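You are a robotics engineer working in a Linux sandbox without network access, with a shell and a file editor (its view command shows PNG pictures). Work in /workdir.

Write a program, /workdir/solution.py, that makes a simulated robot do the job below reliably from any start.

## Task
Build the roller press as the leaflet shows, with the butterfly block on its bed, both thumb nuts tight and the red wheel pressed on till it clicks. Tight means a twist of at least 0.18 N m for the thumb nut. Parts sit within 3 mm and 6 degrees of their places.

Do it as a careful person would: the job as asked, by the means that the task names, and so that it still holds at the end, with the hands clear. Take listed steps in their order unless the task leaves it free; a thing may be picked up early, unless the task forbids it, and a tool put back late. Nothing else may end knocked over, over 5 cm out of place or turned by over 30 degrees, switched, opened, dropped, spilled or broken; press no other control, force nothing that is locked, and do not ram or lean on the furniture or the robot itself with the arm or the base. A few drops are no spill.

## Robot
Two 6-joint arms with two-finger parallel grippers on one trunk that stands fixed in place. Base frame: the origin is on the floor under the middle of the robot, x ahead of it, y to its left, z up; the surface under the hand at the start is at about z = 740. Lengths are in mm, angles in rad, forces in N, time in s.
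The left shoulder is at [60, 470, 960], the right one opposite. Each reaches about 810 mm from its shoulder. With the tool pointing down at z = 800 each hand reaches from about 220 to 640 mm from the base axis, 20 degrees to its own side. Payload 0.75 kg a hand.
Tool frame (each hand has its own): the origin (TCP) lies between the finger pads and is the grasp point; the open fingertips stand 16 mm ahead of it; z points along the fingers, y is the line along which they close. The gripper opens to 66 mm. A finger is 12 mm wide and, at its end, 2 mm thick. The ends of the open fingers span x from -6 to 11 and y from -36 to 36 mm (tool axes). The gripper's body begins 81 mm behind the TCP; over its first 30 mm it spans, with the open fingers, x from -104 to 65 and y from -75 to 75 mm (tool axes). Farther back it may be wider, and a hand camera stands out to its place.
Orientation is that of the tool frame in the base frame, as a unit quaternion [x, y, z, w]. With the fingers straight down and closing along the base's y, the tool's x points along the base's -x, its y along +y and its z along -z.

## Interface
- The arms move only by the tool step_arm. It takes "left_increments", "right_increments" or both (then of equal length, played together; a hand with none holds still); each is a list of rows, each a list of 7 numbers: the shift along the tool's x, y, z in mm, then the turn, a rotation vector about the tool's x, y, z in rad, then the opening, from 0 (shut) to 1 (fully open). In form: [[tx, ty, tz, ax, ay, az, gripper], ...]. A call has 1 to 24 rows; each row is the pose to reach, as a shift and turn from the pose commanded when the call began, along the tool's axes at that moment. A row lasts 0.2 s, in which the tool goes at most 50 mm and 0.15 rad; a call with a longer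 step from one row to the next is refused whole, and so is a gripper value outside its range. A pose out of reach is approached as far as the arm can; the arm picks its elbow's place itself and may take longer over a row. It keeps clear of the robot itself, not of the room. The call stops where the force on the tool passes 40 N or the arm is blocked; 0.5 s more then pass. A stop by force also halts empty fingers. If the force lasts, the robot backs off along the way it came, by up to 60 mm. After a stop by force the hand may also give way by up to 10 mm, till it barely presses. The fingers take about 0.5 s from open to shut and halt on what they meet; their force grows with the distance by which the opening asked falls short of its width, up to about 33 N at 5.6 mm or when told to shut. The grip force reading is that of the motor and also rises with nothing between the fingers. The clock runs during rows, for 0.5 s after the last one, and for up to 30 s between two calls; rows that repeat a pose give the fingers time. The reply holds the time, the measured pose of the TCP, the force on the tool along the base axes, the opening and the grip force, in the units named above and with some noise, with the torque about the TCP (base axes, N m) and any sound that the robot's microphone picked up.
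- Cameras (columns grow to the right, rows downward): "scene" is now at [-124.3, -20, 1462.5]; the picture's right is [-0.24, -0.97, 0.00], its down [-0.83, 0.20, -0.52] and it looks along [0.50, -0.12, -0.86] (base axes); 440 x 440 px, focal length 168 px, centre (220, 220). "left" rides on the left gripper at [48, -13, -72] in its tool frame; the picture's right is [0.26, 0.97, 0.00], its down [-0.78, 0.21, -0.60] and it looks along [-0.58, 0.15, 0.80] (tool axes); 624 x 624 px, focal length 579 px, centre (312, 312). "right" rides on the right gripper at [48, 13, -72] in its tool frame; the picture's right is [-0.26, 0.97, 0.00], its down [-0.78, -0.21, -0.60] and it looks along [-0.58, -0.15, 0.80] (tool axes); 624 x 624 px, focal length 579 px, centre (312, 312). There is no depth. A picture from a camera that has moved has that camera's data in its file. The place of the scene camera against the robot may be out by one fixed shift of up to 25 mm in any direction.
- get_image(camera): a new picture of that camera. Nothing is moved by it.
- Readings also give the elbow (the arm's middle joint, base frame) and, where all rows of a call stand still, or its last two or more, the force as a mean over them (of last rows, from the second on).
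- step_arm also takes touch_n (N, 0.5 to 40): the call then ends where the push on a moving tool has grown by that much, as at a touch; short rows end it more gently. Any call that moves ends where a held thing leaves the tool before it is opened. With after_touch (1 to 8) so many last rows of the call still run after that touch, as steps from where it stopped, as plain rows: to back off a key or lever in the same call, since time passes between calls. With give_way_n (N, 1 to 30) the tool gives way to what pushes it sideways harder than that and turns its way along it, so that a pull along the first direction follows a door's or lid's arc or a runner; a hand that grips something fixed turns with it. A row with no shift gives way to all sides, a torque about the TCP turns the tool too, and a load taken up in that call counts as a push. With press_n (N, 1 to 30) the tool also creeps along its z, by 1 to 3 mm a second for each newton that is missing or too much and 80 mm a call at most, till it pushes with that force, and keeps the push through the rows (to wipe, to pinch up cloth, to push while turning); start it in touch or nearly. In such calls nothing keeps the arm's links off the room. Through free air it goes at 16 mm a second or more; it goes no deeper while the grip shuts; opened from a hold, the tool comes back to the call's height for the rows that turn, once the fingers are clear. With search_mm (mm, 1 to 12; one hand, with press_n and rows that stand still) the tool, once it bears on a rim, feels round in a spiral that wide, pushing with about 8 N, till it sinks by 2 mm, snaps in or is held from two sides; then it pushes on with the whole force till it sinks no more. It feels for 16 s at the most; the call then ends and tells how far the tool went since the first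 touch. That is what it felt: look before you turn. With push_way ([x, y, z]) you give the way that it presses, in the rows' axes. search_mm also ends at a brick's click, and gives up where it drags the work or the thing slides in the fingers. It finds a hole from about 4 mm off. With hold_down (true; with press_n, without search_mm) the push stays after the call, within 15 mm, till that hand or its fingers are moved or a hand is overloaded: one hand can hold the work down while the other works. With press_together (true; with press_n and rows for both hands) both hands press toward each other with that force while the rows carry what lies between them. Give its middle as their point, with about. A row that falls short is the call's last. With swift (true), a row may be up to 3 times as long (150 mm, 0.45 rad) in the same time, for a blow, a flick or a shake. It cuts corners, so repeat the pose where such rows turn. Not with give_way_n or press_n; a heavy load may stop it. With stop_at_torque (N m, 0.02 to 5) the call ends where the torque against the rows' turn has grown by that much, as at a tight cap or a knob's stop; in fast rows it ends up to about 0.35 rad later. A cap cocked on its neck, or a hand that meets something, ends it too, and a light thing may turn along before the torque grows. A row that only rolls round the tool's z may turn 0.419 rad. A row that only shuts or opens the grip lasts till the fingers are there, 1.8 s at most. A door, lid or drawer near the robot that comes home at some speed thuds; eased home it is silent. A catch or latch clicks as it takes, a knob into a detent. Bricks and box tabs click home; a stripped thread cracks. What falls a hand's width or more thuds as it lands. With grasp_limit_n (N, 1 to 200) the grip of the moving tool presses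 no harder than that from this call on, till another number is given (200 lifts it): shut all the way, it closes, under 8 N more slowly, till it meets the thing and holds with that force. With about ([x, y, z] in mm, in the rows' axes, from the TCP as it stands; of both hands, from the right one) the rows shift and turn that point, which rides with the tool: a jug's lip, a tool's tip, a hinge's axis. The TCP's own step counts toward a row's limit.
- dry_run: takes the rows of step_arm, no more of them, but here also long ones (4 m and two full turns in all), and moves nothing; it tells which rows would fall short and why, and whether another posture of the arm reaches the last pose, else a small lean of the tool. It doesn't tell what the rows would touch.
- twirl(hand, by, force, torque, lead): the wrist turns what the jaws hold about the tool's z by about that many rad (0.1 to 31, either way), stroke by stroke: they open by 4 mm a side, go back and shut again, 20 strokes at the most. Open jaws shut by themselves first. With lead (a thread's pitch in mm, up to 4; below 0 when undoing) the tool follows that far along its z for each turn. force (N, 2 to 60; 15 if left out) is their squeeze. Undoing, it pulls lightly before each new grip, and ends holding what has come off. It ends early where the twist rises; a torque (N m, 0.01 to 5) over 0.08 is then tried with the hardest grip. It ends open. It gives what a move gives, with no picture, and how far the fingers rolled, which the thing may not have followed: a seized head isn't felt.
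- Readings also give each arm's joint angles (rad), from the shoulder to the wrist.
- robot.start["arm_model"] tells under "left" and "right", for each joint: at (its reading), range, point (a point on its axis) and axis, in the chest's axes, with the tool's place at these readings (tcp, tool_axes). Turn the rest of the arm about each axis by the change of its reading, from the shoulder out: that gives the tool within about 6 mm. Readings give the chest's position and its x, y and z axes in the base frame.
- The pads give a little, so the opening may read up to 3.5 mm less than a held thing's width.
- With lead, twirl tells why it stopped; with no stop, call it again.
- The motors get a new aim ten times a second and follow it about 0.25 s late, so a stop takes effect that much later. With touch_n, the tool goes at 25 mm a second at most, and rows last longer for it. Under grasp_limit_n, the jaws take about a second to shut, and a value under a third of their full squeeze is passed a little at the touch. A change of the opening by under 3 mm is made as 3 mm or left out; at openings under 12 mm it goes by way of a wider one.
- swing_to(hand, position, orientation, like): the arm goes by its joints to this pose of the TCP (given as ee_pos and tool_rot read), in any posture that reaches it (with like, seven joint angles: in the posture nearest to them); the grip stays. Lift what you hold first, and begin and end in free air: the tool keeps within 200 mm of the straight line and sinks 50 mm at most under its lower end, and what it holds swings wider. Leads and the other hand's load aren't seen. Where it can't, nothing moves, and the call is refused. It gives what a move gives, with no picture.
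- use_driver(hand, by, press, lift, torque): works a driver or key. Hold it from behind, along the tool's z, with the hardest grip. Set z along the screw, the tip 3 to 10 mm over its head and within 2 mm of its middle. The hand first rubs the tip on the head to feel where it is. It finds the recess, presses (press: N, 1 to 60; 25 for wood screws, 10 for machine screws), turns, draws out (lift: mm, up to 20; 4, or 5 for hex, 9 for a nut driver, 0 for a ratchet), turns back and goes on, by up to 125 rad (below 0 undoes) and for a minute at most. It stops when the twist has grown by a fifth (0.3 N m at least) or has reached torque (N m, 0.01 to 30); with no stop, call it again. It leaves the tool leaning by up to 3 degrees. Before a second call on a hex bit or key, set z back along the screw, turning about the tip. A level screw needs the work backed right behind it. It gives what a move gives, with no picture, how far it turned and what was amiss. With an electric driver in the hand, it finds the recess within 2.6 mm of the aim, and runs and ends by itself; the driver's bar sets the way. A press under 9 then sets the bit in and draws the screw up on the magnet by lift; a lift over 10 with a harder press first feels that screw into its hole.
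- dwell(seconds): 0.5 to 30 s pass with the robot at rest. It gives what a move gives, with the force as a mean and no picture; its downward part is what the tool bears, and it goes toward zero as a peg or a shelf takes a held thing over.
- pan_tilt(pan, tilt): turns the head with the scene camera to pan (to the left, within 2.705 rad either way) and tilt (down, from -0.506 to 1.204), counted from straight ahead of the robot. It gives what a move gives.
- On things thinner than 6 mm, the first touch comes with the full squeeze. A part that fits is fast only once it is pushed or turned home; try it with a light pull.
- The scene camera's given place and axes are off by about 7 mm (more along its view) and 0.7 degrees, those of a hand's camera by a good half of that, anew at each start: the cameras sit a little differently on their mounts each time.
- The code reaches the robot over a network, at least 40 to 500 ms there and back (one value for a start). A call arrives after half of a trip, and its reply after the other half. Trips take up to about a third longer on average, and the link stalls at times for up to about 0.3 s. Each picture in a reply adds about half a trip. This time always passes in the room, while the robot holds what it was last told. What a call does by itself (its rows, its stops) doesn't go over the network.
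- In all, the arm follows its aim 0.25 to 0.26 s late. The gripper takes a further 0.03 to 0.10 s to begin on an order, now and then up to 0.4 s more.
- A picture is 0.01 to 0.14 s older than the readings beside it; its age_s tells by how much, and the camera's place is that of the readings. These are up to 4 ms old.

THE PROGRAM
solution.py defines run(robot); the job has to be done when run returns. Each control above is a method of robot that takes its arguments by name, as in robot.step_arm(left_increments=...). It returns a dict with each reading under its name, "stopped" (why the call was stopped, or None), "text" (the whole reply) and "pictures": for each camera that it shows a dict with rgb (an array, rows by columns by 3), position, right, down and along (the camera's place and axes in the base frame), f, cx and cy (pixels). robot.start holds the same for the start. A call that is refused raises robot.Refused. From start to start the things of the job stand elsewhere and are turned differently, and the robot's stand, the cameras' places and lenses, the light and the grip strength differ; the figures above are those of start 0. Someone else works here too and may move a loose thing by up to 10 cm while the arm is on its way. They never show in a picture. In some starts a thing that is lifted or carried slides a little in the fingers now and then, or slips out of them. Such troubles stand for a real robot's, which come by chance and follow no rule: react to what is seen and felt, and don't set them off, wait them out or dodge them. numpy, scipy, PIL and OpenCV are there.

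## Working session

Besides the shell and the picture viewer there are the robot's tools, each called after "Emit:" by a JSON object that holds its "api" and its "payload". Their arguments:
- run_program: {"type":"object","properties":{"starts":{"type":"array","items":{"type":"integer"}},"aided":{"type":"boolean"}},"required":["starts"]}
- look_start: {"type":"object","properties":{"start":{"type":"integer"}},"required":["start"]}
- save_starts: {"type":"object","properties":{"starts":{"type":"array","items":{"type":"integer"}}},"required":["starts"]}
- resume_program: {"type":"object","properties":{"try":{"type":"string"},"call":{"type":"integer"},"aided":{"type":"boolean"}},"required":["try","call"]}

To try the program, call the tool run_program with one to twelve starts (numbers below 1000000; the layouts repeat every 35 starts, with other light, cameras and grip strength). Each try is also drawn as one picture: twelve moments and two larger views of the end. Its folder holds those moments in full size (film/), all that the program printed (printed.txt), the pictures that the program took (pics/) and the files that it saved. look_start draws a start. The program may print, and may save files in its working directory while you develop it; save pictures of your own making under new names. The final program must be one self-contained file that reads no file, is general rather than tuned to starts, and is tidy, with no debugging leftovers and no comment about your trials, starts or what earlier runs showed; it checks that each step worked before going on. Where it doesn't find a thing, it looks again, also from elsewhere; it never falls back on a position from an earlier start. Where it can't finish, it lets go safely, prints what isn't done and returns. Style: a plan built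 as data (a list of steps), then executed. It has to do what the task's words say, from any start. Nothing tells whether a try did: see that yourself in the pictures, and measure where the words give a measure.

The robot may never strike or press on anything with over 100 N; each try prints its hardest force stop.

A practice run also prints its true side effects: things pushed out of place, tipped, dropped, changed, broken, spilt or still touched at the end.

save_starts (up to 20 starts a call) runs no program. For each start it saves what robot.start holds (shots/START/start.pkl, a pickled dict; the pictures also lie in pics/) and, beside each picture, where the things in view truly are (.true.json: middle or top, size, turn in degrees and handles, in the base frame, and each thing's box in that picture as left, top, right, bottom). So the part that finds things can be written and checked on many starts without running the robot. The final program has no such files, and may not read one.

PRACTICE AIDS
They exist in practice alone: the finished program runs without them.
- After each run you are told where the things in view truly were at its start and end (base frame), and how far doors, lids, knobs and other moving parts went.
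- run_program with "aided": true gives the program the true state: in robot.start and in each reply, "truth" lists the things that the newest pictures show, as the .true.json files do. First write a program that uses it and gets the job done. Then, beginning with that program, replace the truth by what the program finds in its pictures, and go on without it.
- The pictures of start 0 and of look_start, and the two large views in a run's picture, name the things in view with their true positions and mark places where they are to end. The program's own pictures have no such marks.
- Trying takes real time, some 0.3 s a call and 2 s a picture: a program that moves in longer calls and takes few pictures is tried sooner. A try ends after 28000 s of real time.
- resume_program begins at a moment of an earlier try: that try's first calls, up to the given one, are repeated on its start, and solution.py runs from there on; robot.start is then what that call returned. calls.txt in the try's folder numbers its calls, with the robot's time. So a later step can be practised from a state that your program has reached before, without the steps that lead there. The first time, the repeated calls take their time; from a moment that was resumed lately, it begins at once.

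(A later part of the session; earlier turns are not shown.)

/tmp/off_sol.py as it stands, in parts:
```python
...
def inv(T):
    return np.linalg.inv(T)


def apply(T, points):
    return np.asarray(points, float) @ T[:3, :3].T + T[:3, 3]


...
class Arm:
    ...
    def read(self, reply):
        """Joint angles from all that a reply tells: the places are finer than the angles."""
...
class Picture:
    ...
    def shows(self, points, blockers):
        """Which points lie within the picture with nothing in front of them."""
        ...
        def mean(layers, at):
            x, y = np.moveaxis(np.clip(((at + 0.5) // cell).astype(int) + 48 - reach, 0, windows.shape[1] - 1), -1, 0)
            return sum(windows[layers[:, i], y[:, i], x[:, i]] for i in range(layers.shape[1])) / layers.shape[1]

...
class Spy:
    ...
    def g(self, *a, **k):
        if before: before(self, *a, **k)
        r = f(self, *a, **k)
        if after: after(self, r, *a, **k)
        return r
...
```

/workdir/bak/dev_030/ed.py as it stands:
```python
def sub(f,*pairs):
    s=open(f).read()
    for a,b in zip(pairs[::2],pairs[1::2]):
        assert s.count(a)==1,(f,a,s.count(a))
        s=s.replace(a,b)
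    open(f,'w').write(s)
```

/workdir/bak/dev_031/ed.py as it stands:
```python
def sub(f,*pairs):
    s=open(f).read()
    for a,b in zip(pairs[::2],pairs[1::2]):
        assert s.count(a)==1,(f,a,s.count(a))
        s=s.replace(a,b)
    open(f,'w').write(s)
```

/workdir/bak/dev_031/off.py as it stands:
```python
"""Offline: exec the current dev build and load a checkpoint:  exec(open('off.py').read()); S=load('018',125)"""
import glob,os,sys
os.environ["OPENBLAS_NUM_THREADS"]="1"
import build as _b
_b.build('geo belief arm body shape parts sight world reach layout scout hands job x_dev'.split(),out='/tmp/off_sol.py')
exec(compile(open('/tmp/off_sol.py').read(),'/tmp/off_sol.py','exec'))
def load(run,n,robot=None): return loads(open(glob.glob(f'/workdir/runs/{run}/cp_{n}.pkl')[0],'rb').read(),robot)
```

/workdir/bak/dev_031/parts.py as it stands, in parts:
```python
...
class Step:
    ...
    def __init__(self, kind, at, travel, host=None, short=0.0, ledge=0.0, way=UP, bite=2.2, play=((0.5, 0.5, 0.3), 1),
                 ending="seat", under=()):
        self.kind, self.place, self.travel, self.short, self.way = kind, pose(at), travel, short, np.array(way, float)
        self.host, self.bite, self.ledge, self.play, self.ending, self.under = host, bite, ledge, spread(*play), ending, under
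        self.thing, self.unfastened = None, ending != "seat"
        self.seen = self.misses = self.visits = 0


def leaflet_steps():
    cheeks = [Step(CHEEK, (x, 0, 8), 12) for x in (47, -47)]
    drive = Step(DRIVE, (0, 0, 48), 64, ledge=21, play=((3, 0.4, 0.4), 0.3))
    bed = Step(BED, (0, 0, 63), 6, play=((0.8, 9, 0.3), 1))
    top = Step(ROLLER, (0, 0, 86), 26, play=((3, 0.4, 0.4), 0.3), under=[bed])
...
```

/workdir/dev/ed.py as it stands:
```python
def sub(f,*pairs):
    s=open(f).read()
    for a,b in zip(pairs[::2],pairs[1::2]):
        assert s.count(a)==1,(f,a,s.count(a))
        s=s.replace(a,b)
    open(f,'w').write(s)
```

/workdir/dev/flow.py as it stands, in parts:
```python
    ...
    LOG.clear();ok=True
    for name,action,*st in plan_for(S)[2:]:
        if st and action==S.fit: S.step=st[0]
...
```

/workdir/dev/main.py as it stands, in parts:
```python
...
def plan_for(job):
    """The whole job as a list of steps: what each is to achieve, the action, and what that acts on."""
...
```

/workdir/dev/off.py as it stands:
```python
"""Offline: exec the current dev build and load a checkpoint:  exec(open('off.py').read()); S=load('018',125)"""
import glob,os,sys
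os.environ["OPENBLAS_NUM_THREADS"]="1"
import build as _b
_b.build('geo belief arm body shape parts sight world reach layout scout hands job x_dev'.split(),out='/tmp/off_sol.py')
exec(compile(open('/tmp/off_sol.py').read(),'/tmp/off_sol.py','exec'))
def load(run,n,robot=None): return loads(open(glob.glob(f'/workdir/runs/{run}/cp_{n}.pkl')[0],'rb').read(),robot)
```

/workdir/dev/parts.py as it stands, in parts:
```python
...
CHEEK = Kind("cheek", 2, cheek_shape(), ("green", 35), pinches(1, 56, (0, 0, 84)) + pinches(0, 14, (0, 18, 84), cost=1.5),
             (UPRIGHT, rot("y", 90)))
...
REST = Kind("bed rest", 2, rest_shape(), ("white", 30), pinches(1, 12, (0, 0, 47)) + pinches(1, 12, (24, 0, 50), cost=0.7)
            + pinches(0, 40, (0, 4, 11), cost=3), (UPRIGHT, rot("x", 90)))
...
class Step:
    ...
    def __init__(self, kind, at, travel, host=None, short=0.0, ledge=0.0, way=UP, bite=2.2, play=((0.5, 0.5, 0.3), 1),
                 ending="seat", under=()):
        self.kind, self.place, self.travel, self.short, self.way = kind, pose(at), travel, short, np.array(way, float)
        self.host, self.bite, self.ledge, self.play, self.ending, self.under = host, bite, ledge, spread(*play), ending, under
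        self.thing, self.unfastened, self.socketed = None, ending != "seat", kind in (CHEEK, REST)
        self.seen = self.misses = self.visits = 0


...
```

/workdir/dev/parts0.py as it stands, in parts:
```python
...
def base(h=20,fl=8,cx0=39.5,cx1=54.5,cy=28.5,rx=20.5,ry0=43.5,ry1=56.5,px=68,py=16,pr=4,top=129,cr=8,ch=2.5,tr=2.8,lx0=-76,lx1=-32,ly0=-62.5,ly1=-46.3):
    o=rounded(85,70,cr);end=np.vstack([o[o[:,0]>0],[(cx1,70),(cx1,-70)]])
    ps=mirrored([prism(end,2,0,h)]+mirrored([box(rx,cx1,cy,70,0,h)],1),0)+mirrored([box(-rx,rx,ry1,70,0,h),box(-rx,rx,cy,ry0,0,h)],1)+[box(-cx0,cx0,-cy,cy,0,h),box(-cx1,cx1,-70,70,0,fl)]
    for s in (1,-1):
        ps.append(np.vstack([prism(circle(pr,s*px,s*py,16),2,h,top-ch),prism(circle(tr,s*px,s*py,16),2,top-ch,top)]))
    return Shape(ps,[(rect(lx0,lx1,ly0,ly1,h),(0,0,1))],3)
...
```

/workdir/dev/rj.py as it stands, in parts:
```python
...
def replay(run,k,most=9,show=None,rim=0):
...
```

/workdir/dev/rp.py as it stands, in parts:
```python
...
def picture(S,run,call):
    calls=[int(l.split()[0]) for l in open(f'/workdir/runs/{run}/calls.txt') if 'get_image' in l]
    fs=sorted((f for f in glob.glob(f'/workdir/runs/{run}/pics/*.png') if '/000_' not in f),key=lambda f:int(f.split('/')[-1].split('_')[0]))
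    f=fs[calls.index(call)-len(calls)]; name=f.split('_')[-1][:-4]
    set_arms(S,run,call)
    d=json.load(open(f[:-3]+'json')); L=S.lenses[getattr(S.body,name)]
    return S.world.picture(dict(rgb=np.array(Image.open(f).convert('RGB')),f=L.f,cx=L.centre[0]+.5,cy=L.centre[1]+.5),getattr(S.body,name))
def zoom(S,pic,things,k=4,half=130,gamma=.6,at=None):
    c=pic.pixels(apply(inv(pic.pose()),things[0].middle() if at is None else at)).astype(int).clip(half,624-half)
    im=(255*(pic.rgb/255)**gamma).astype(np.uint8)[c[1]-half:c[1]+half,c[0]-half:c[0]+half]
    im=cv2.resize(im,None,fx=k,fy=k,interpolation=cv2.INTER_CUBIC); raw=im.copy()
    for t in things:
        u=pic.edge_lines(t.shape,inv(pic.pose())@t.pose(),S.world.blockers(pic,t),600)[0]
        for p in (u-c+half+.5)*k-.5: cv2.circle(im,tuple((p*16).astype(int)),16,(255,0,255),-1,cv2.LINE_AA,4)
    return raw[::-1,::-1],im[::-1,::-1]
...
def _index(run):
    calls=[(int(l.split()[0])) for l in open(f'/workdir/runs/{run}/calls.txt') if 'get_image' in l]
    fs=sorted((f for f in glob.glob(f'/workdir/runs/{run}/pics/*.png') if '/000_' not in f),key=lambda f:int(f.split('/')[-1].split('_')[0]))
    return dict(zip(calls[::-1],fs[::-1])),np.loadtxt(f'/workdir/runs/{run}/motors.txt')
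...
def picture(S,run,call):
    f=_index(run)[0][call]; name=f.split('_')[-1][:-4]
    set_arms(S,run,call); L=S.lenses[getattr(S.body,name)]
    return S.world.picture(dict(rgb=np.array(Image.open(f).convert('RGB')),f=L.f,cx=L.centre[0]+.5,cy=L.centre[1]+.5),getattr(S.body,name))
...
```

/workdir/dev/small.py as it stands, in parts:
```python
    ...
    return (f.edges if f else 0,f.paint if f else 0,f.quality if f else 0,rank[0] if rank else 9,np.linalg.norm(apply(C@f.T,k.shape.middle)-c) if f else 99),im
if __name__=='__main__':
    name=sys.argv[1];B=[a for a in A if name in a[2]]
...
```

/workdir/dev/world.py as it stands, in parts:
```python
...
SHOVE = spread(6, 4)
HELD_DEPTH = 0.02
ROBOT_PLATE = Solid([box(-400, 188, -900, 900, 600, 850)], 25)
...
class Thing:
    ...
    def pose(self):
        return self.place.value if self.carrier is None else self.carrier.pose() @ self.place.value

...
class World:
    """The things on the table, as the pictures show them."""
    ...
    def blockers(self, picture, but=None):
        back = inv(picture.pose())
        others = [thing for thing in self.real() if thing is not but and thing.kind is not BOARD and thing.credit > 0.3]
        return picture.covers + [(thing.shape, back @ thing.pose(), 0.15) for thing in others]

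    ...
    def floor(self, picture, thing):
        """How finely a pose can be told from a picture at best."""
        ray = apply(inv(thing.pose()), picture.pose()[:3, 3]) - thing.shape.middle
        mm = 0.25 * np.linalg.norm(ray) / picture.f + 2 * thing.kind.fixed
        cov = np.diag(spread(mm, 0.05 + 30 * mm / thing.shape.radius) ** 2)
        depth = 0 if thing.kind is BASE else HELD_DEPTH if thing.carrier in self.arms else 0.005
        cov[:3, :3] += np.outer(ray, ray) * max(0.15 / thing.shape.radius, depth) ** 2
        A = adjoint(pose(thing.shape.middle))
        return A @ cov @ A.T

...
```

```bash
cd /workdir/dev && cat rp.py | head -60; cat > /tmp/reg.py <<'EOF'
import sys
exec(open('rj.py').read())
import world
var=float(sys.argv[1])
for m in list(sys.modules.values())+[sys.modules['__main__']]:
    if hasattr(m,'HELD_DEPTH'): m.HELD_DEPTH=var
World.floor.__globals__['HELD_DEPTH']=var
for k in (0,2,8,10,12,13,4):
    E=[]
    for s in (71,73,76,83,86):
        try:
            e=replay(f'031_start{s}',k,most=2)
            if len(e): E.append(e[0])
        except Exception as x: print('exc',s,k,repr(x)[:60])
    E=np.array(E); print(var,k,'mean',E.mean(0).round(2),'sd',E.std(0).round(2),len(E),flush=True)
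EOF
(python3 - 0.005 < /tmp/reg.py > /tmp/reg_a.txt 2>&1 &) ; (python3 - 0.02 < /tmp/reg.py > /tmp/reg_b.txt 2>&1 &) ; sleep 100; cat /tmp/reg_a.txt /tmp/reg_b.txt
```

```text
"""Offline replay: exec(open('rp.py').read()); S=load(run,n); pic=picture(S,run,call)"""
exec(open('off.py').read())
import json
def set_arms(S,run,call):
    m=np.loadtxt(f'/workdir/runs/{run}/motors.txt')
    for a in S.body.arms:
        r=m[(m[:,0]<call)&(m[:,1]==(a.name=='left'))][-1]; a.q,a.aim,a.width=r[2:8],r[8:14],r[26]
def picture(S,run,call):
    calls=[int(l.split()[0]) for l in open(f'/workdir/runs/{run}/calls.txt') if 'get_image' in l]
    fs=sorted((f for f in glob.glob(f'/workdir/runs/{run}/pics/*.png') if '/000_' not in f),key=lambda f:int(f.split('/')[-1].split('_')[0]))
    f=fs[calls.index(call)-len(calls)]; name=f.split('_')[-1][:-4]
    set_arms(S,run,call)
    d=json.load(open(f[:-3]+'json')); L=S.lenses[getattr(S.body,name)]
    return S.world.picture(dict(rgb=np.array(Image.open(f).convert('RGB')),f=L.f,cx=L.centre[0]+.5,cy=L.centre[1]+.5),getattr(S.body,name))
def zoom(S,pic,things,k=4,half=130,gamma=.6,at=None):
    c=pic.pixels(apply(inv(pic.pose()),things[0].middle() if at is None else at)).astype(int).clip(half,624-half)
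    im=(255*(pic.rgb/255)**gamma).astype(np.uint8)[c[1]-half:c[1]+half,c[0]-half:c[0]+half]
    im=cv2.resize(im,None,fx=k,fy=k,interpolation=cv2.INTER_CUBIC); raw=im.copy()
    for t in things:
        u=pic.edge_lines(t.shape,inv(pic.pose())@t.pose(),S.world.blockers(pic,t),600)[0]
        for p in (u-c+half+.5)*k-.5: cv2.circle(im,tuple((p*16).astype(int)),16,(255,0,255),-1,cv2.LINE_AA,4)
    return raw[::-1,::-1],im[::-1,::-1]
import functools as _ft
@_ft.cache
def _index(run):
    calls=[(int(l.split()[0])) for l in open(f'/workdir/runs/{run}/calls.txt') if 'get_image' in l]
    fs=sorted((f for f in glob.glob(f'/workdir/runs/{run}/pics/*.png') if '/000_' not in f),key=lambda f:int(f.split('/')[-1].split('_')[0]))
    return dict(zip(calls[::-1],fs[::-1])),np.loadtxt(f'/workdir/runs/{run}/motors.txt')
def set_arms(S,run,call):
    m=_index(run)[1]
    for a in S.body.arms:
        r=m[(m[:,0]<call)&(m[:,1]==(a.name=='left'))]
        if len(r): r=r[-1]; a.q,a.aim,a.width=r[2:8],r[8:14],r[26]
def picture(S,run,call):
    f=_index(run)[0][call]; name=f.split('_')[-1][:-4]
    set_arms(S,run,call); L=S.lenses[getattr(S.body,name)]
    return S.world.picture(dict(rgb=np.array(Image.open(f).convert('RGB')),f=L.f,cx=L.centre[0]+.5,cy=L.centre[1]+.5),getattr(S.body,name))
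def cps(run): return sorted(int(f.split('_')[-1][:-4]) for f in glob.glob(f'/workdir/runs/{run}/cp_*.pkl'))
<stdin>:15: RuntimeWarning: Mean of empty slice.
numpy/_core/_methods.py:144: RuntimeWarning: invalid value encountered in scalar divide
  ret = ret.dtype.type(ret / rcount)
numpy/_core/_methods.py:222: RuntimeWarning: Degrees of freedom <= 0 for slice
  ret = _var(a, axis=axis, dtype=dtype, out=out, ddof=ddof,
numpy/_core/_methods.py:180: RuntimeWarning: invalid value encountered in divide
  arrmean = um.true_divide(arrmean, div, out=arrmean,
numpy/_core/_methods.py:214: RuntimeWarning: invalid value encountered in scalar divide
  ret = ret.dtype.type(ret / rcount)
exc 71 0 AttributeError("'Step' object has no attribute 'socketed'")
exc 73 0 AttributeError("'Step' object has no attribute 'socketed'")
exc 76 0 AttributeError("'Step' object has no attribute 'socketed'")
exc 83 0 AttributeError("'Step' object has no attribute 'socketed'")
exc 86 0 AttributeError("'Step' object has no attribute 'socketed'")
0.005 0 mean nan sd nan 0
exc 71 2 AttributeError("'Step' object has no attribute 'socketed'")
exc 73 2 AttributeError("'Step' object has no attribute 'socketed'")
exc 76 2 AttributeError("'Step' object has no attribute 'socketed'")
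exc 83 2 AttributeError("'Step' object has no attribute 'socketed'")
exc 86 2 AttributeError("'Step' object has no attribute 'socketed'")
0.005 2 mean nan sd nan 0
exc 71 8 AttributeError("'Step' object has no attribute 'socketed'")
exc 73 8 AttributeError("'Step' object has no attribute 'socketed'")
exc 76 8 AttributeError("'Step' object has no attribute 'socketed'")
exc 83 8 AttributeError("'Step' object has no attribute 'socketed'")
exc 86 8 AttributeError("'Step' object has no attribute 'socketed'")
0.005 8 mean nan sd nan 0
exc 71 10 AttributeError("'Step' object has no attribute 'socketed'")
exc 73 10 AttributeError("'Step' object has no attribute 'socketed'")
exc 76 10 AttributeError("'Step' object has no attribute 'socketed'")
exc 83 10 AttributeError("'Step' object has no attribute 'socketed'")
exc 86 10 AttributeError("'Step' object has no attribute 'socketed'")
0.005 10 mean nan sd nan 0
exc 71 12 AttributeError("'Step' object has no attribute 'socketed'")
exc 73 12 AttributeError("'Step' object has no attribute 'socketed'")
exc 76 12 AttributeError("'Step' object has no attribute 'socketed'")
exc 83 12 AttributeError("'Step' object has no attribute 'socketed'")
exc 86 12 AttributeError("'Step' object has no attribute 'socketed'")
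0.005 12 mean nan sd nan 0
exc 71 13 AttributeError("'Step' object has no attribute 'socketed'")
exc 73 13 AttributeError("'Step' object has no attribute 'socketed'")
exc 76 13 AttributeError("'Step' object has no attribute 'socketed'")
exc 83 13 AttributeError("'Step' object has no attribute 'socketed'")
exc 86 13 AttributeError("'Step' object has no attribute 'socketed'")
0.005 13 mean nan sd nan 0
exc 71 4 AttributeError("'Step' object has no attribute 'socketed'")
exc 73 4 AttributeError("'Step' object has no attribute 'socketed'")
exc 76 4 AttributeError("'Step' object has no attribute 'socketed'")
exc 83 4 AttributeError("'Step' object has no attribute 'socketed'")
exc 86 4 AttributeError("'Step' object has no attribute 'socketed'")
0.005 4 mean nan sd nan 0
<stdin>:15: RuntimeWarning: Mean of empty slice.
numpy/_core/_methods.py:144: RuntimeWarning: invalid value encountered in scalar divide
  ret = ret.dtype.type(ret / rcount)
numpy/_core/_methods.py:222: RuntimeWarning: Degrees of freedom <= 0 for slice
  ret = _var(a, axis=axis, dtype=dtype, out=out, ddof=ddof,
numpy/_core/_methods.py:180: RuntimeWarning: invalid value encountered in divide
  arrmean = um.true_divide(arrmean, div, out=arrmean,
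numpy/_core/_methods.py:214: RuntimeWarning: invalid value encountered in scalar divide
  ret = ret.dtype.type(ret / rcount)
exc 71 0 AttributeError("'Step' object has no attribute 'socketed'")
exc 73 0 AttributeError("'Step' object has no attribute 'socketed'")
exc 76 0 AttributeError("'Step' object has no attribute 'socketed'")
exc 83 0 AttributeError("'Step' object has no attribute 'socketed'")
exc 86 0 AttributeError("'Step' object has no attribute 'socketed'")
0.02 0 mean nan sd nan 0
exc 71 2 AttributeError("'Step' object has no attribute 'socketed'")
exc 73 2 AttributeError("'Step' object has no attribute 'socketed'")
exc 76 2 AttributeError("'Step' object has no attribute 'socketed'")
exc 83 2 AttributeError("'Step' object has no attribute 'socketed'")
exc 86 2 AttributeError("'Step' object has no attribute 'socketed'")
0.02 2 mean nan sd nan 0
exc 71 8 AttributeError("'Step' object has no attribute 'socketed'")
exc 73 8 AttributeError("'Step' object has no attribute 'socketed'")
exc 76 8 AttributeError("'Step' object has no attribute 'socketed'")
exc 83 8 AttributeError("'Step' object has no attribute 'socketed'")
exc 86 8 AttributeError("'Step' object has no attribute 'socketed'")
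0.02 8 mean nan sd nan 0
exc 71 10 AttributeError("'Step' object has no attribute 'socketed'")
exc 73 10 AttributeError("'Step' object has no attribute 'socketed'")
exc 76 10 AttributeError("'Step' object has no attribute 'socketed'")
exc 83 10 AttributeError("'Step' object has no attribute 'socketed'")
exc 86 10 AttributeError("'Step' object has no attribute 'socketed'")
0.02 10 mean nan sd nan 0
exc 71 12 AttributeError("'Step' object has no attribute 'socketed'")
exc 73 12 AttributeError("'Step' object has no attribute 'socketed'")
exc 76 12 AttributeError("'Step' object has no attribute 'socketed'")
exc 83 12 AttributeError("'Step' object has no attribute 'socketed'")
exc 86 12 AttributeError("'Step' object has no attribute 'socketed'")
0.02 12 mean nan sd nan 0
exc 71 13 AttributeError("'Step' object has no attribute 'socketed'")
exc 73 13 AttributeError("'Step' object has no attribute 'socketed'")
exc 76 13 AttributeError("'Step' object has no attribute 'socketed'")
exc 83 13 AttributeError("'Step' object has no attribute 'socketed'")
exc 86 13 AttributeError("'Step' object has no attribute 'socketed'")
0.02 13 mean nan sd nan 0
exc 71 4 AttributeError("'Step' object has no attribute 'socketed'")
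exc 73 4 AttributeError("'Step' object has no attribute 'socketed'")
exc 76 4 AttributeError("'Step' object has no attribute 'socketed'")
exc 83 4 AttributeError("'Step' object has no attribute 'socketed'")
exc 86 4 AttributeError("'Step' object has no attribute 'socketed'")
0.02 4 mean nan sd nan 0
```

```bash
cat > /tmp/t.py <<'EOF'
from ed import sub
sub('parts.py','''        self.thing, self.unfastened, self.socketed = None, ending != "seat", kind in (CHEEK, REST)
        self.seen = self.misses = self.visits = 0
''','''        self.thing, self.unfastened = None, ending != "seat"
        self.seen = self.misses = self.visits = 0

    @property
    def socketed(self):
        """Whether the part stands in a close socket of the base."""
        return self.kind in (CHEEK, REST)
''')
EOF
cd /workdir/dev && python3 - < /tmp/t.py; (python3 - 0.005 < /tmp/reg.py > /tmp/reg_a.txt 2>/dev/null &) ; (python3 - 0.02 < /tmp/reg.py > /tmp/reg_b.txt 2>/dev/null &) ; sleep 150; cat /tmp/reg_a.txt /tmp/reg_b.txt | head -20; awk '{n=substr($1,2)+0} n>=200' ../runs/031_start82/log.txt | grep -v "  see" | cut -c1-130 | tail -42
```

```text
0.005 0 mean [ 0.31 -0.08  0.28] sd [0.5  0.68 0.5 ] 5
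0.005 2 mean [ 0.39 -0.43  0.37] sd [0.28 0.5  0.44] 5
0.005 8 mean nan sd nan 0
0.005 10 mean [ 0.17 -0.12  0.07] sd [0.42 0.38 0.6 ] 5
0.005 12 mean [ 0.03 -0.08 -0.02] sd [0.26 0.64 0.35] 5
0.005 13 mean [ 0.1  -0.36  0.24] sd [0.33 0.71 0.31] 5
0.005 4 mean [0.19 0.01 0.58] sd [0.46 0.5  0.33] 5
0.02 0 mean [ 0.27 -0.07  0.31] sd [0.57 0.67 0.56] 5
0.02 2 mean [ 0.35 -0.45  0.31] sd [0.28 0.51 0.5 ] 5
0.02 8 mean nan sd nan 0
0.02 10 mean [0.23 0.07 0.33] sd [0.42 0.4  0.58] 5
0.02 12 mean [ 0.19 -0.03  0.05] sd [0.28 0.67 0.35] 5
0.02 13 mean [ 0.11 -0.4   0.2 ] sd [0.34 0.71 0.3 ] 5
0.02 4 mean [0.15 0.01 0.61] sd [0.51 0.5  0.36] 5
[209 396]   exam bearing e53 p92 s100 u6 479.1 144.7 746.2 -0.6 -0.2 76.0
[214 403]   took 20.7 -0.6 0.6 -0.1 -0.2 -0.2 -0.0
[220 419] step_arm {} STOP:stopped in row 6 (left hand): the held thing left the tool; the commanded pose is now the measured one 
[220 419] TROUBLE stopped in row 6 (left hand): the held thing left the tool; the commanded pose is now the measured one
[221 420] FORGET bearing 333.1 72.4 931.0
[221 420] release [] F 7.8 -10.2 0.5 w 0.0
[229 436] STEP 2 bearing
[229 436] RECLAIM True
[237 449] TRACE off -0.0 0.0 -0.0 -0.0 0.0 -0.0
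[248 463] TRACE off 0.0 -0.0 -0.1 -0.0 0.0 -0.0
[258 472] TRACE off 0.0 -0.0 -0.1 -0.0 0.0 0.0
[260 472] FORGET bearing 340.5 41.1 785.8
[260 472] BEHOLD False 2 0.4
[273 497] FORGET bed rest 415.0 -252.9 768.7
[291 532] take left bearing lean 21 w 21 298.0 218.6 742.8 0.9 1.1 124.1
[293 538]   exam bearing e66 p88 s100 u5 298.0 218.9 744.8 0.2 0.7 124.5
[298 545]   took 20.7 -0.7 0.6 1.1 -0.1 -0.3 -0.1
[308 562]   attend eyes 2 q -0.9 1.0 0.6 -0.2 1.9 -0.5
[309 564]    bring 81 ['off -0.3 -1.0 81.1 -0.1 0.1 -0.2'] F 9.8 -13.1 -1.1 w 20.7
[312 566]    adv ['off 1.0 1.4 62.9 0.6 -0.3 -0.2'] F -2.9 4.2 -1.1 w 20.7
[314 566]   ENTERED bearing 0.0 0.0 0.0
[315 571]    bring -0.5 ['off -0.4 -1.0 0.2 0.1 0.1 -0.1'] F 0.7 -0.4 6.1 w 20.7
[317 571] release ['off -0.5 -0.6 0.1 -1.4 0.2 -0.5'] F 0.7 -0.4 6.1 w 20.7
[323 577] DONE bearing off -0.3 -0.3 0.0 -0.5 0.3 0.3
[323 577] CHECKPOINT bearing cpu 121
[323 577] STEP 3 bearing
[398 716] TROUBLE no bearing is to be seen
[399 717] STEP 3 bearing
[405 726] FORGET bearing 327.4 109.5 756.6
[405 726] TROUBLE no way to grip the bearing
[406 735] STEP 3 bearing
[439 794] take left bearing lean 18 w 21 336.6 103.5 764.5 83.4 -12.5 -115.7
[443 812]   exam bearing e25 p71 s100 u14 336.6 103.5 764.5 83.4 -12.5 -115.7
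[443 812] FORGET bearing 327.8 108.1 765.6
[443 812] TROUBLE the bearing is not where it was
[444 814] STEP 3 bearing
[520 952] FORGET bearing 330.7 105.9 752.1
[547 1001] TROUBLE no bearing is to be seen
[548 1003] STEP 3 bearing
[569 1036] FORGET bearing 327.9 106.2 752.8
[569 1036] TROUBLE no way to grip the bearing
[569 1036] GIVE UP
```

```bash
cd /workdir/runs && sed -i 's/HELD_DEPTH if thing/0.02 if thing/; /^HELD_DEPTH/d' ../dev/world.py; for f in 0[12]*_start*/log.txt 03*_start*/log.txt; do n=$(grep -c "TROUBLE.*\(left the tool\|slipped out\)" $f); if [ "$n" != 0 ]; then echo -n "$f "; awk '/ take /{t=$5 " " $6} /TROUBLE.*(left the tool|slipped out)/{printf "%s %s; ", $1, t} END{print ""}' $f; fi; done; echo; for r in 024 025 026 027 028 029 030 031; do echo -n "$r: "; ls -d ${r}_start*/ 2>/dev/null | wc -l; done
```

```text
027_start1/log.txt [450 bed lean; 
027_start18/log.txt [581 bridge lean; [686 thumb nut; [866 thumb nut; [867 thumb nut; 
027_start2/log.txt [245 bearing lean; 
027_start5/log.txt [1006 thumb nut; 
028_start18/log.txt [650 bridge lean; [1051 thumb nut; 
028_start30/log.txt [1047 thumb nut; 
029_start11/log.txt [396 bed lean; 
030_start35/log.txt [559 bed lean; [582 bed lean; 
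030_start49/log.txt [1084 thumb nut; 
030_start55/log.txt [1059 thumb nut; 
030_start65/log.txt [131 cheek lean; 
030_start68/log.txt [169 cheek lean; [734 bridge lean; 
031_start78/log.txt [122 base lean; 
031_start79/log.txt [88 base lean; 
031_start82/log.txt [111 base lean; [220 bearing lean; 

024: 1
025: 1
026: 12
027: 8
028: 8
029: 4
030: 12
031: 12
```

```bash
cd /workdir/dev && cat > /tmp/drag.py <<'EOF'
src=open('flow.py').read().replace("for name,action,*st in plan_for(S)[2:]:","for name,action,*st in plan_for(S)[2:3]:")
exec(src)
EOF
(python3 - $(seq 0 2 34) < /tmp/drag.py > /tmp/d_a.txt 2>&1 &) ; (python3 - $(seq 1 2 33) < /tmp/drag.py > /tmp/d_b.txt 2>&1 &) ; sleep 200; cat /tmp/d_a.txt /tmp/d_b.txt | sort -n | cut -c1-150
```

```text
0 True r10 (375,-75,81;24) 102s cpu22
1 True r10 (305,-45,90;11) 71s cpu22
2 True l20 (320,-25,90;20) 91s cpu20
3 True l20 (305,-27,90;12) 75s cpu21
4 True r0 (339,-24,-90;18) 87s cpu19
5 True r0 (337,-67,-90;23) 98s cpu20
6 True l20 (331,-36,99;21) 92s cpu20
7 True r10 (329,-30,-81;22) 96s cpu20
8 True r10 (446,-25,-107;17) r10 (424,-5,-72;6) 134s cpu28
9 True l20 (320,-25,90;20) 87s cpu21
10 True r0 (321,-12,-90;16) 87s cpu20
11 True r0 (345,-38,90;12) 67s cpu20
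12 True l20 (320,-12,-90;24) 101s cpu20
13 True r20 (346,-9,90;17) 80s cpu20
14 True r10 (332,-62,81;7) 60s cpu19
15 True r10 (320,-45,-90;13) 74s cpu20
16 True r0 (344,-55,90;13) 73s cpu20
17 True r20 (342,-10,90;16) 78s cpu21
```

```bash
cd /workdir/dev && sleep 120; cat /tmp/d_a.txt /tmp/d_b.txt | sort -n | tail -n +19| cut -c1-150; grep -E "^(443|310|322) " ../runs/031_start82/truth.txt | tr ')' '\n' | grep -i "bearing\|base" | cut -c1-120; cat > /tmp/t.py <<'EOF'
exec(open('rp.py').read())
run='031_start82'; S=load(run,323)
P=np.array([328,106,753.])
calls=[c for c in _index(run)[0] if c>323]
good=[]
for c in sorted(calls):
    pic=picture(S,run,c); p=apply(inv(pic.pose()),[P])
    if pic.shows(p,S.world.blockers(pic))[0]: good.append((c,round(np.linalg.norm(p))))
print(good)
ims=[]
for c,d in sorted(good,key=lambda g:g[1])[:6]:
    pic=picture(S,run,c); ims.append(zoom(S,pic,[S.base],k=3,half=70,at=P)[0])
Image.fromarray(np.vstack([np.hstack(ims[:3]),np.hstack(ims[3:6])])).save('/tmp/a.png')
EOF
python3 - < /tmp/t.py
```

```text
18 True r10 (320,-25,-90;14) 76s cpu31
19 True r10 (333,-24,-81;29) 117s cpu26
20 True r0 (305,-95,-90;16) 83s cpu29
21 True r0 (346,-13,-90;18) 88s cpu30
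22 True r10 (320,-25,-90;19) 84s cpu23
23 True l20 (320,-5,-90;16) 82s cpu22
24 True r20 (346,-28,90;16) 79s cpu22
25 True r10 (343,-28,90;17) 81s cpu22
26 True l20 (305,-45,90;21) 95s cpu21
27 True l20 (320,-25,90;16) 81s cpu22
28 True l20 (317,-5,-90;14) 79s cpu20
29 True r10 (331,-35,99;9) 65s cpu22
30 True r10 (327,-133,81;15) 77s cpu22
31 True r10 (335,-35,95;12) 71s cpu21
32 True r20 (356,-25,161;22) r0 (338,-25,99;8) 153s cpu34
33 True r10 (326,-33,99;26) 111s cpu22
310 [('press base', [326.0, -3.0, 805.0], 66.0, 0
, ('brass bearing', [331.0, 109.0, 757.0], -90.0, 77
, ('brass bearing', [346.0, 40.0, 867.0], -114.0, 0
322 [('press base', [326.0, -3.0, 805.0], 66.0, 0
, ('brass bearing', [331.0, 109.0, 757.0], -90.0, 77
, ('brass bearing', [345.0, 40.0, 786.0], -113.0, 0
[(338, 342), (347, 297), (353, 301), (362, 354), (386, 346), (392, 383), (405, 367), (409, 309), (412, 341), (415, 324), (424, 344), (427, 373), (439, 329), (443, 151), (448, 295), (451, 303), (454, 317), (466, 383), (475, 297), (481, 335), (520, 361), (544, 366), (551, 310), (554, 344), (557, 349), (566, 347), (569, 320)]
```

View /tmp/a.png

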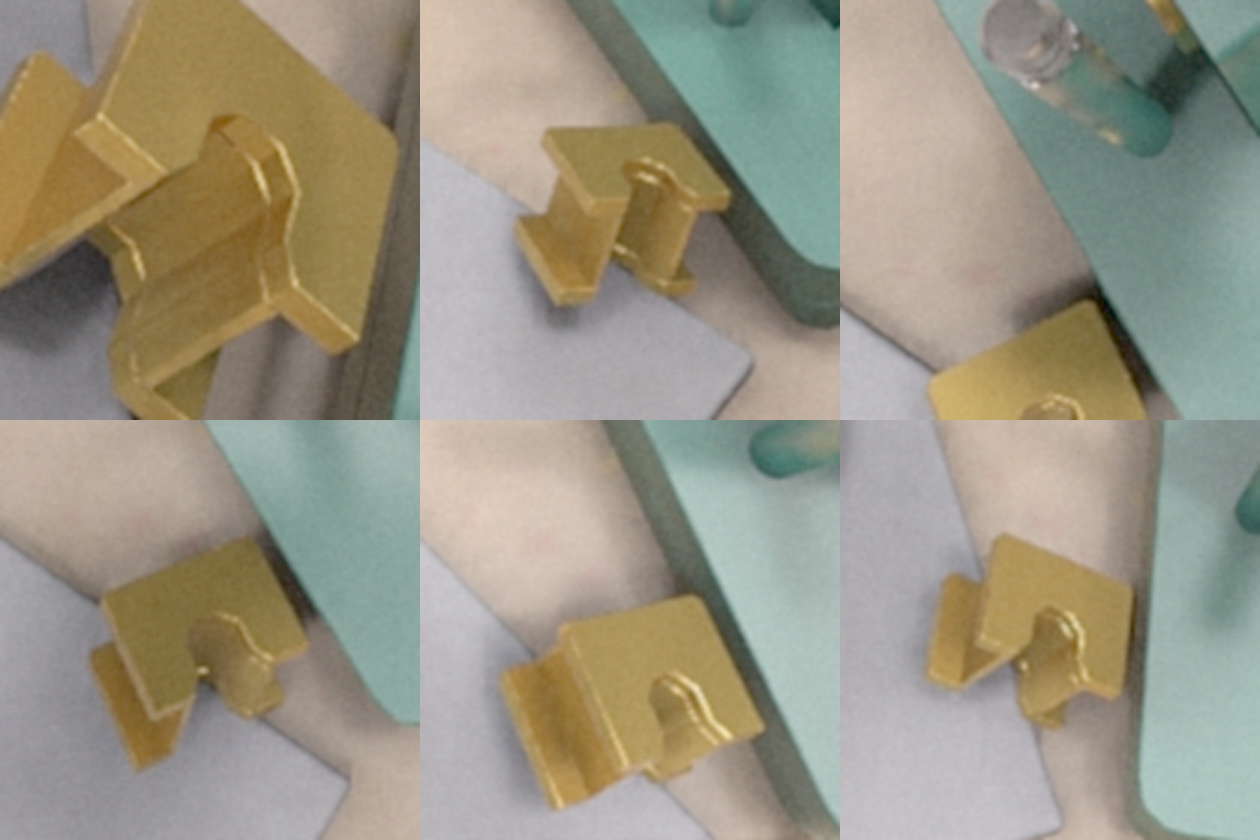

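```bash
cd /workdir/runs && for f in 027_start1 027_start18 027_start2 028_start18 029_start11 030_start35 030_start65 030_start68 031_start79; do echo "== $f"; awk '/ take /{t=$0} /SITED/{s=$0} /TROUBLE.*(left the tool|slipped out)/{ if (t !~ /nut/) {print substr(t,1,90); print substr($0,1,90); k=3; next} } k>0 && /FORGET|RECLAIM|BEHOLD| take |TROUBLE/ {print "    " substr($0,1,100); k--}' $f/log.txt | head -10; done
```

```text
== 027_start1
[438 680] take right bed lean 20 w 56 451.5 -295.6 752.9 0.0 -0.1 -89.7
[450 704] TROUBLE stopped in row 5 (right hand): the held thing left the tool; the command
    [451 706] FORGET bed 450.9 -295.4 811.4
    [460 720] FORGET bed rest 389.2 -317.4 775.1
    [460 720] take right bed lean 9 w 56 456.6 -294.7 752.5 -0.9 -0.0 -89.6
== 027_start18
[573 868] take right bridge lean 0 w 50 496.2 -338.4 751.7 0.4 0.3 179.1
[581 882] TROUBLE stopped in row 6 (right hand): the held thing left the tool; the command
    [582 883] FORGET bridge 497.8 -339.4 781.1
    [591 897] FORGET bed rest 439.6 -266.4 774.0
    [591 897] take right bridge lean 10 w 50 495.6 -339.2 752.5 0.4 0.2 178.8
== 027_start2
[232 475] take left bearing lean 33 w 21 316.0 363.1 744.3 0.4 -27.7 -56.2
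[245 506] TROUBLE stopped in row 4 (left hand): the held thing left the tool; the commande
    [246 508] FORGET bearing 298.4 352.5 802.6
    [255 524] take left bearing lean 26 w 21 320.6 371.1 744.1 -1.8 -13.9 -31.5
    [289 587] take left drive roller lean 0 w 30 454.8 272.8 761.2 -0.0 -0.5 -89.9
== 028_start18
[640 979] take right bridge lean 1 w 50 495.6 -338.4 753.7 0.1 0.8 179.3
[650 997] TROUBLE stopped in row 5 (right hand): the held thing left the tool; the command
    [651 998] FORGET bridge 500.0 -336.0 784.8
    [660 1012] take right bridge lean 10 w 50 495.4 -337.8 754.2 -0.3 0.3 -1.8
    [675 1046] TROUBLE the bridge has slid in the fingers
== 029_start11
[388 681] take right bed lean 0 w 56 498.3 -242.8 751.7 -0.2 0.3 -90.0
[396 696] TROUBLE stopped in row 5 (right hand): the held thing left the tool; the command
    [397 697] FORGET bed 498.9 -243.5 786.2
    [410 723] take right bed lean 0 w 56 499.3 -243.8 752.7 -0.2 0.2 -90.2
    [445 777] take right butterfly block lean 2 w 42 589.2 -393.2 746.1 1.2 -1.3 6.8
== 030_start35
[549 1051] take right bed lean 35 w 56 578.3 -266.6 750.0 -4.0 9.5 66.1
[559 1070] TROUBLE stopped in row 5 (right hand): the held thing left the tool; the comman
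    [560 1072] FORGET bed 579.9 -264.5 781.4
    [574 1099] take right bed lean 26 w 56 576.4 -267.3 749.2 -4.1 10.1 69.0
[574 1099] take right bed lean 26 w 56 576.4 -267.3 749.2 -4.1 10.1 69.0
[582 1113] TROUBLE stopped in row 5 (right hand): the held thing left the tool; the comman
    [583 1114] FORGET bed 577.6 -265.7 782.3
    [596 1136] take right bed lean 12 w 56 575.2 -270.1 750.8 -4.2 10.5 69.2
    [629 1182] take right butterfly block lean 0 w 36 601.4 -579.5 743.3 0.1 0.2 87.7
== 030_start65
[120 244] take left cheek lean 10 w 56 540.7 229.2 744.9 0.1 -0.1 89.7
[131 262] TROUBLE stopped in row 6 (left hand): the held thing left the tool; the commande
    [132 263] FORGET cheek 540.6 227.9 872.8
    [148 293] take left cheek lean 10 w 56 538.6 228.6 744.6 0.2 0.0 88.7
    [168 325] take right cheek lean 0 w 56 385.5 -22.2 742.3 -0.2 0.3 80.2
== 030_start68
[156 348] take left cheek lean 20 w 56 546.4 320.7 746.1 0.1 -0.1 87.1
[169 374] TROUBLE stopped in row 5 (left hand): the held thing left the tool; the commande
    [170 376] FORGET cheek 546.9 319.7 891.9
    [180 392] FORGET bed rest 562.6 283.5 762.8
    [180 392] FORGET pressure block 503.4 474.0 761.1
[721 1224] take right bridge lean 0 w 50 499.0 -331.4 753.6 -0.0 -0.0 180.0
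[734 1254] TROUBLE stopped in row 8 (right hand): the held thing left the tool; the comman
    [735 1256] FORGET bridge 337.3 -27.6 892.4
    [766 1306] FORGET bed rest 249.3 -498.8 773.9
    [844 1433] TROUBLE no bridge is to be seen
== 031_start79
[63 144] take left base lean 20 w 13.5 498.8 -38.4 741.8 -0.0 0.0 146.6
[88 199] TROUBLE stopped in row 9 (left hand): the held thing left the tool; the commanded
    [104 231] take left base lean 10 w 13.5 310.6 -28.8 742.4 -0.0 -0.0 136.4
    [133 294] take left cheek lean 0 w 56 551.2 251.4 745.8 -0.0 -0.1 89.7
    [168 359] take left cheek lean 10 w 56 551.1 317.2 746.3 -0.0 -0.2 89.7
```

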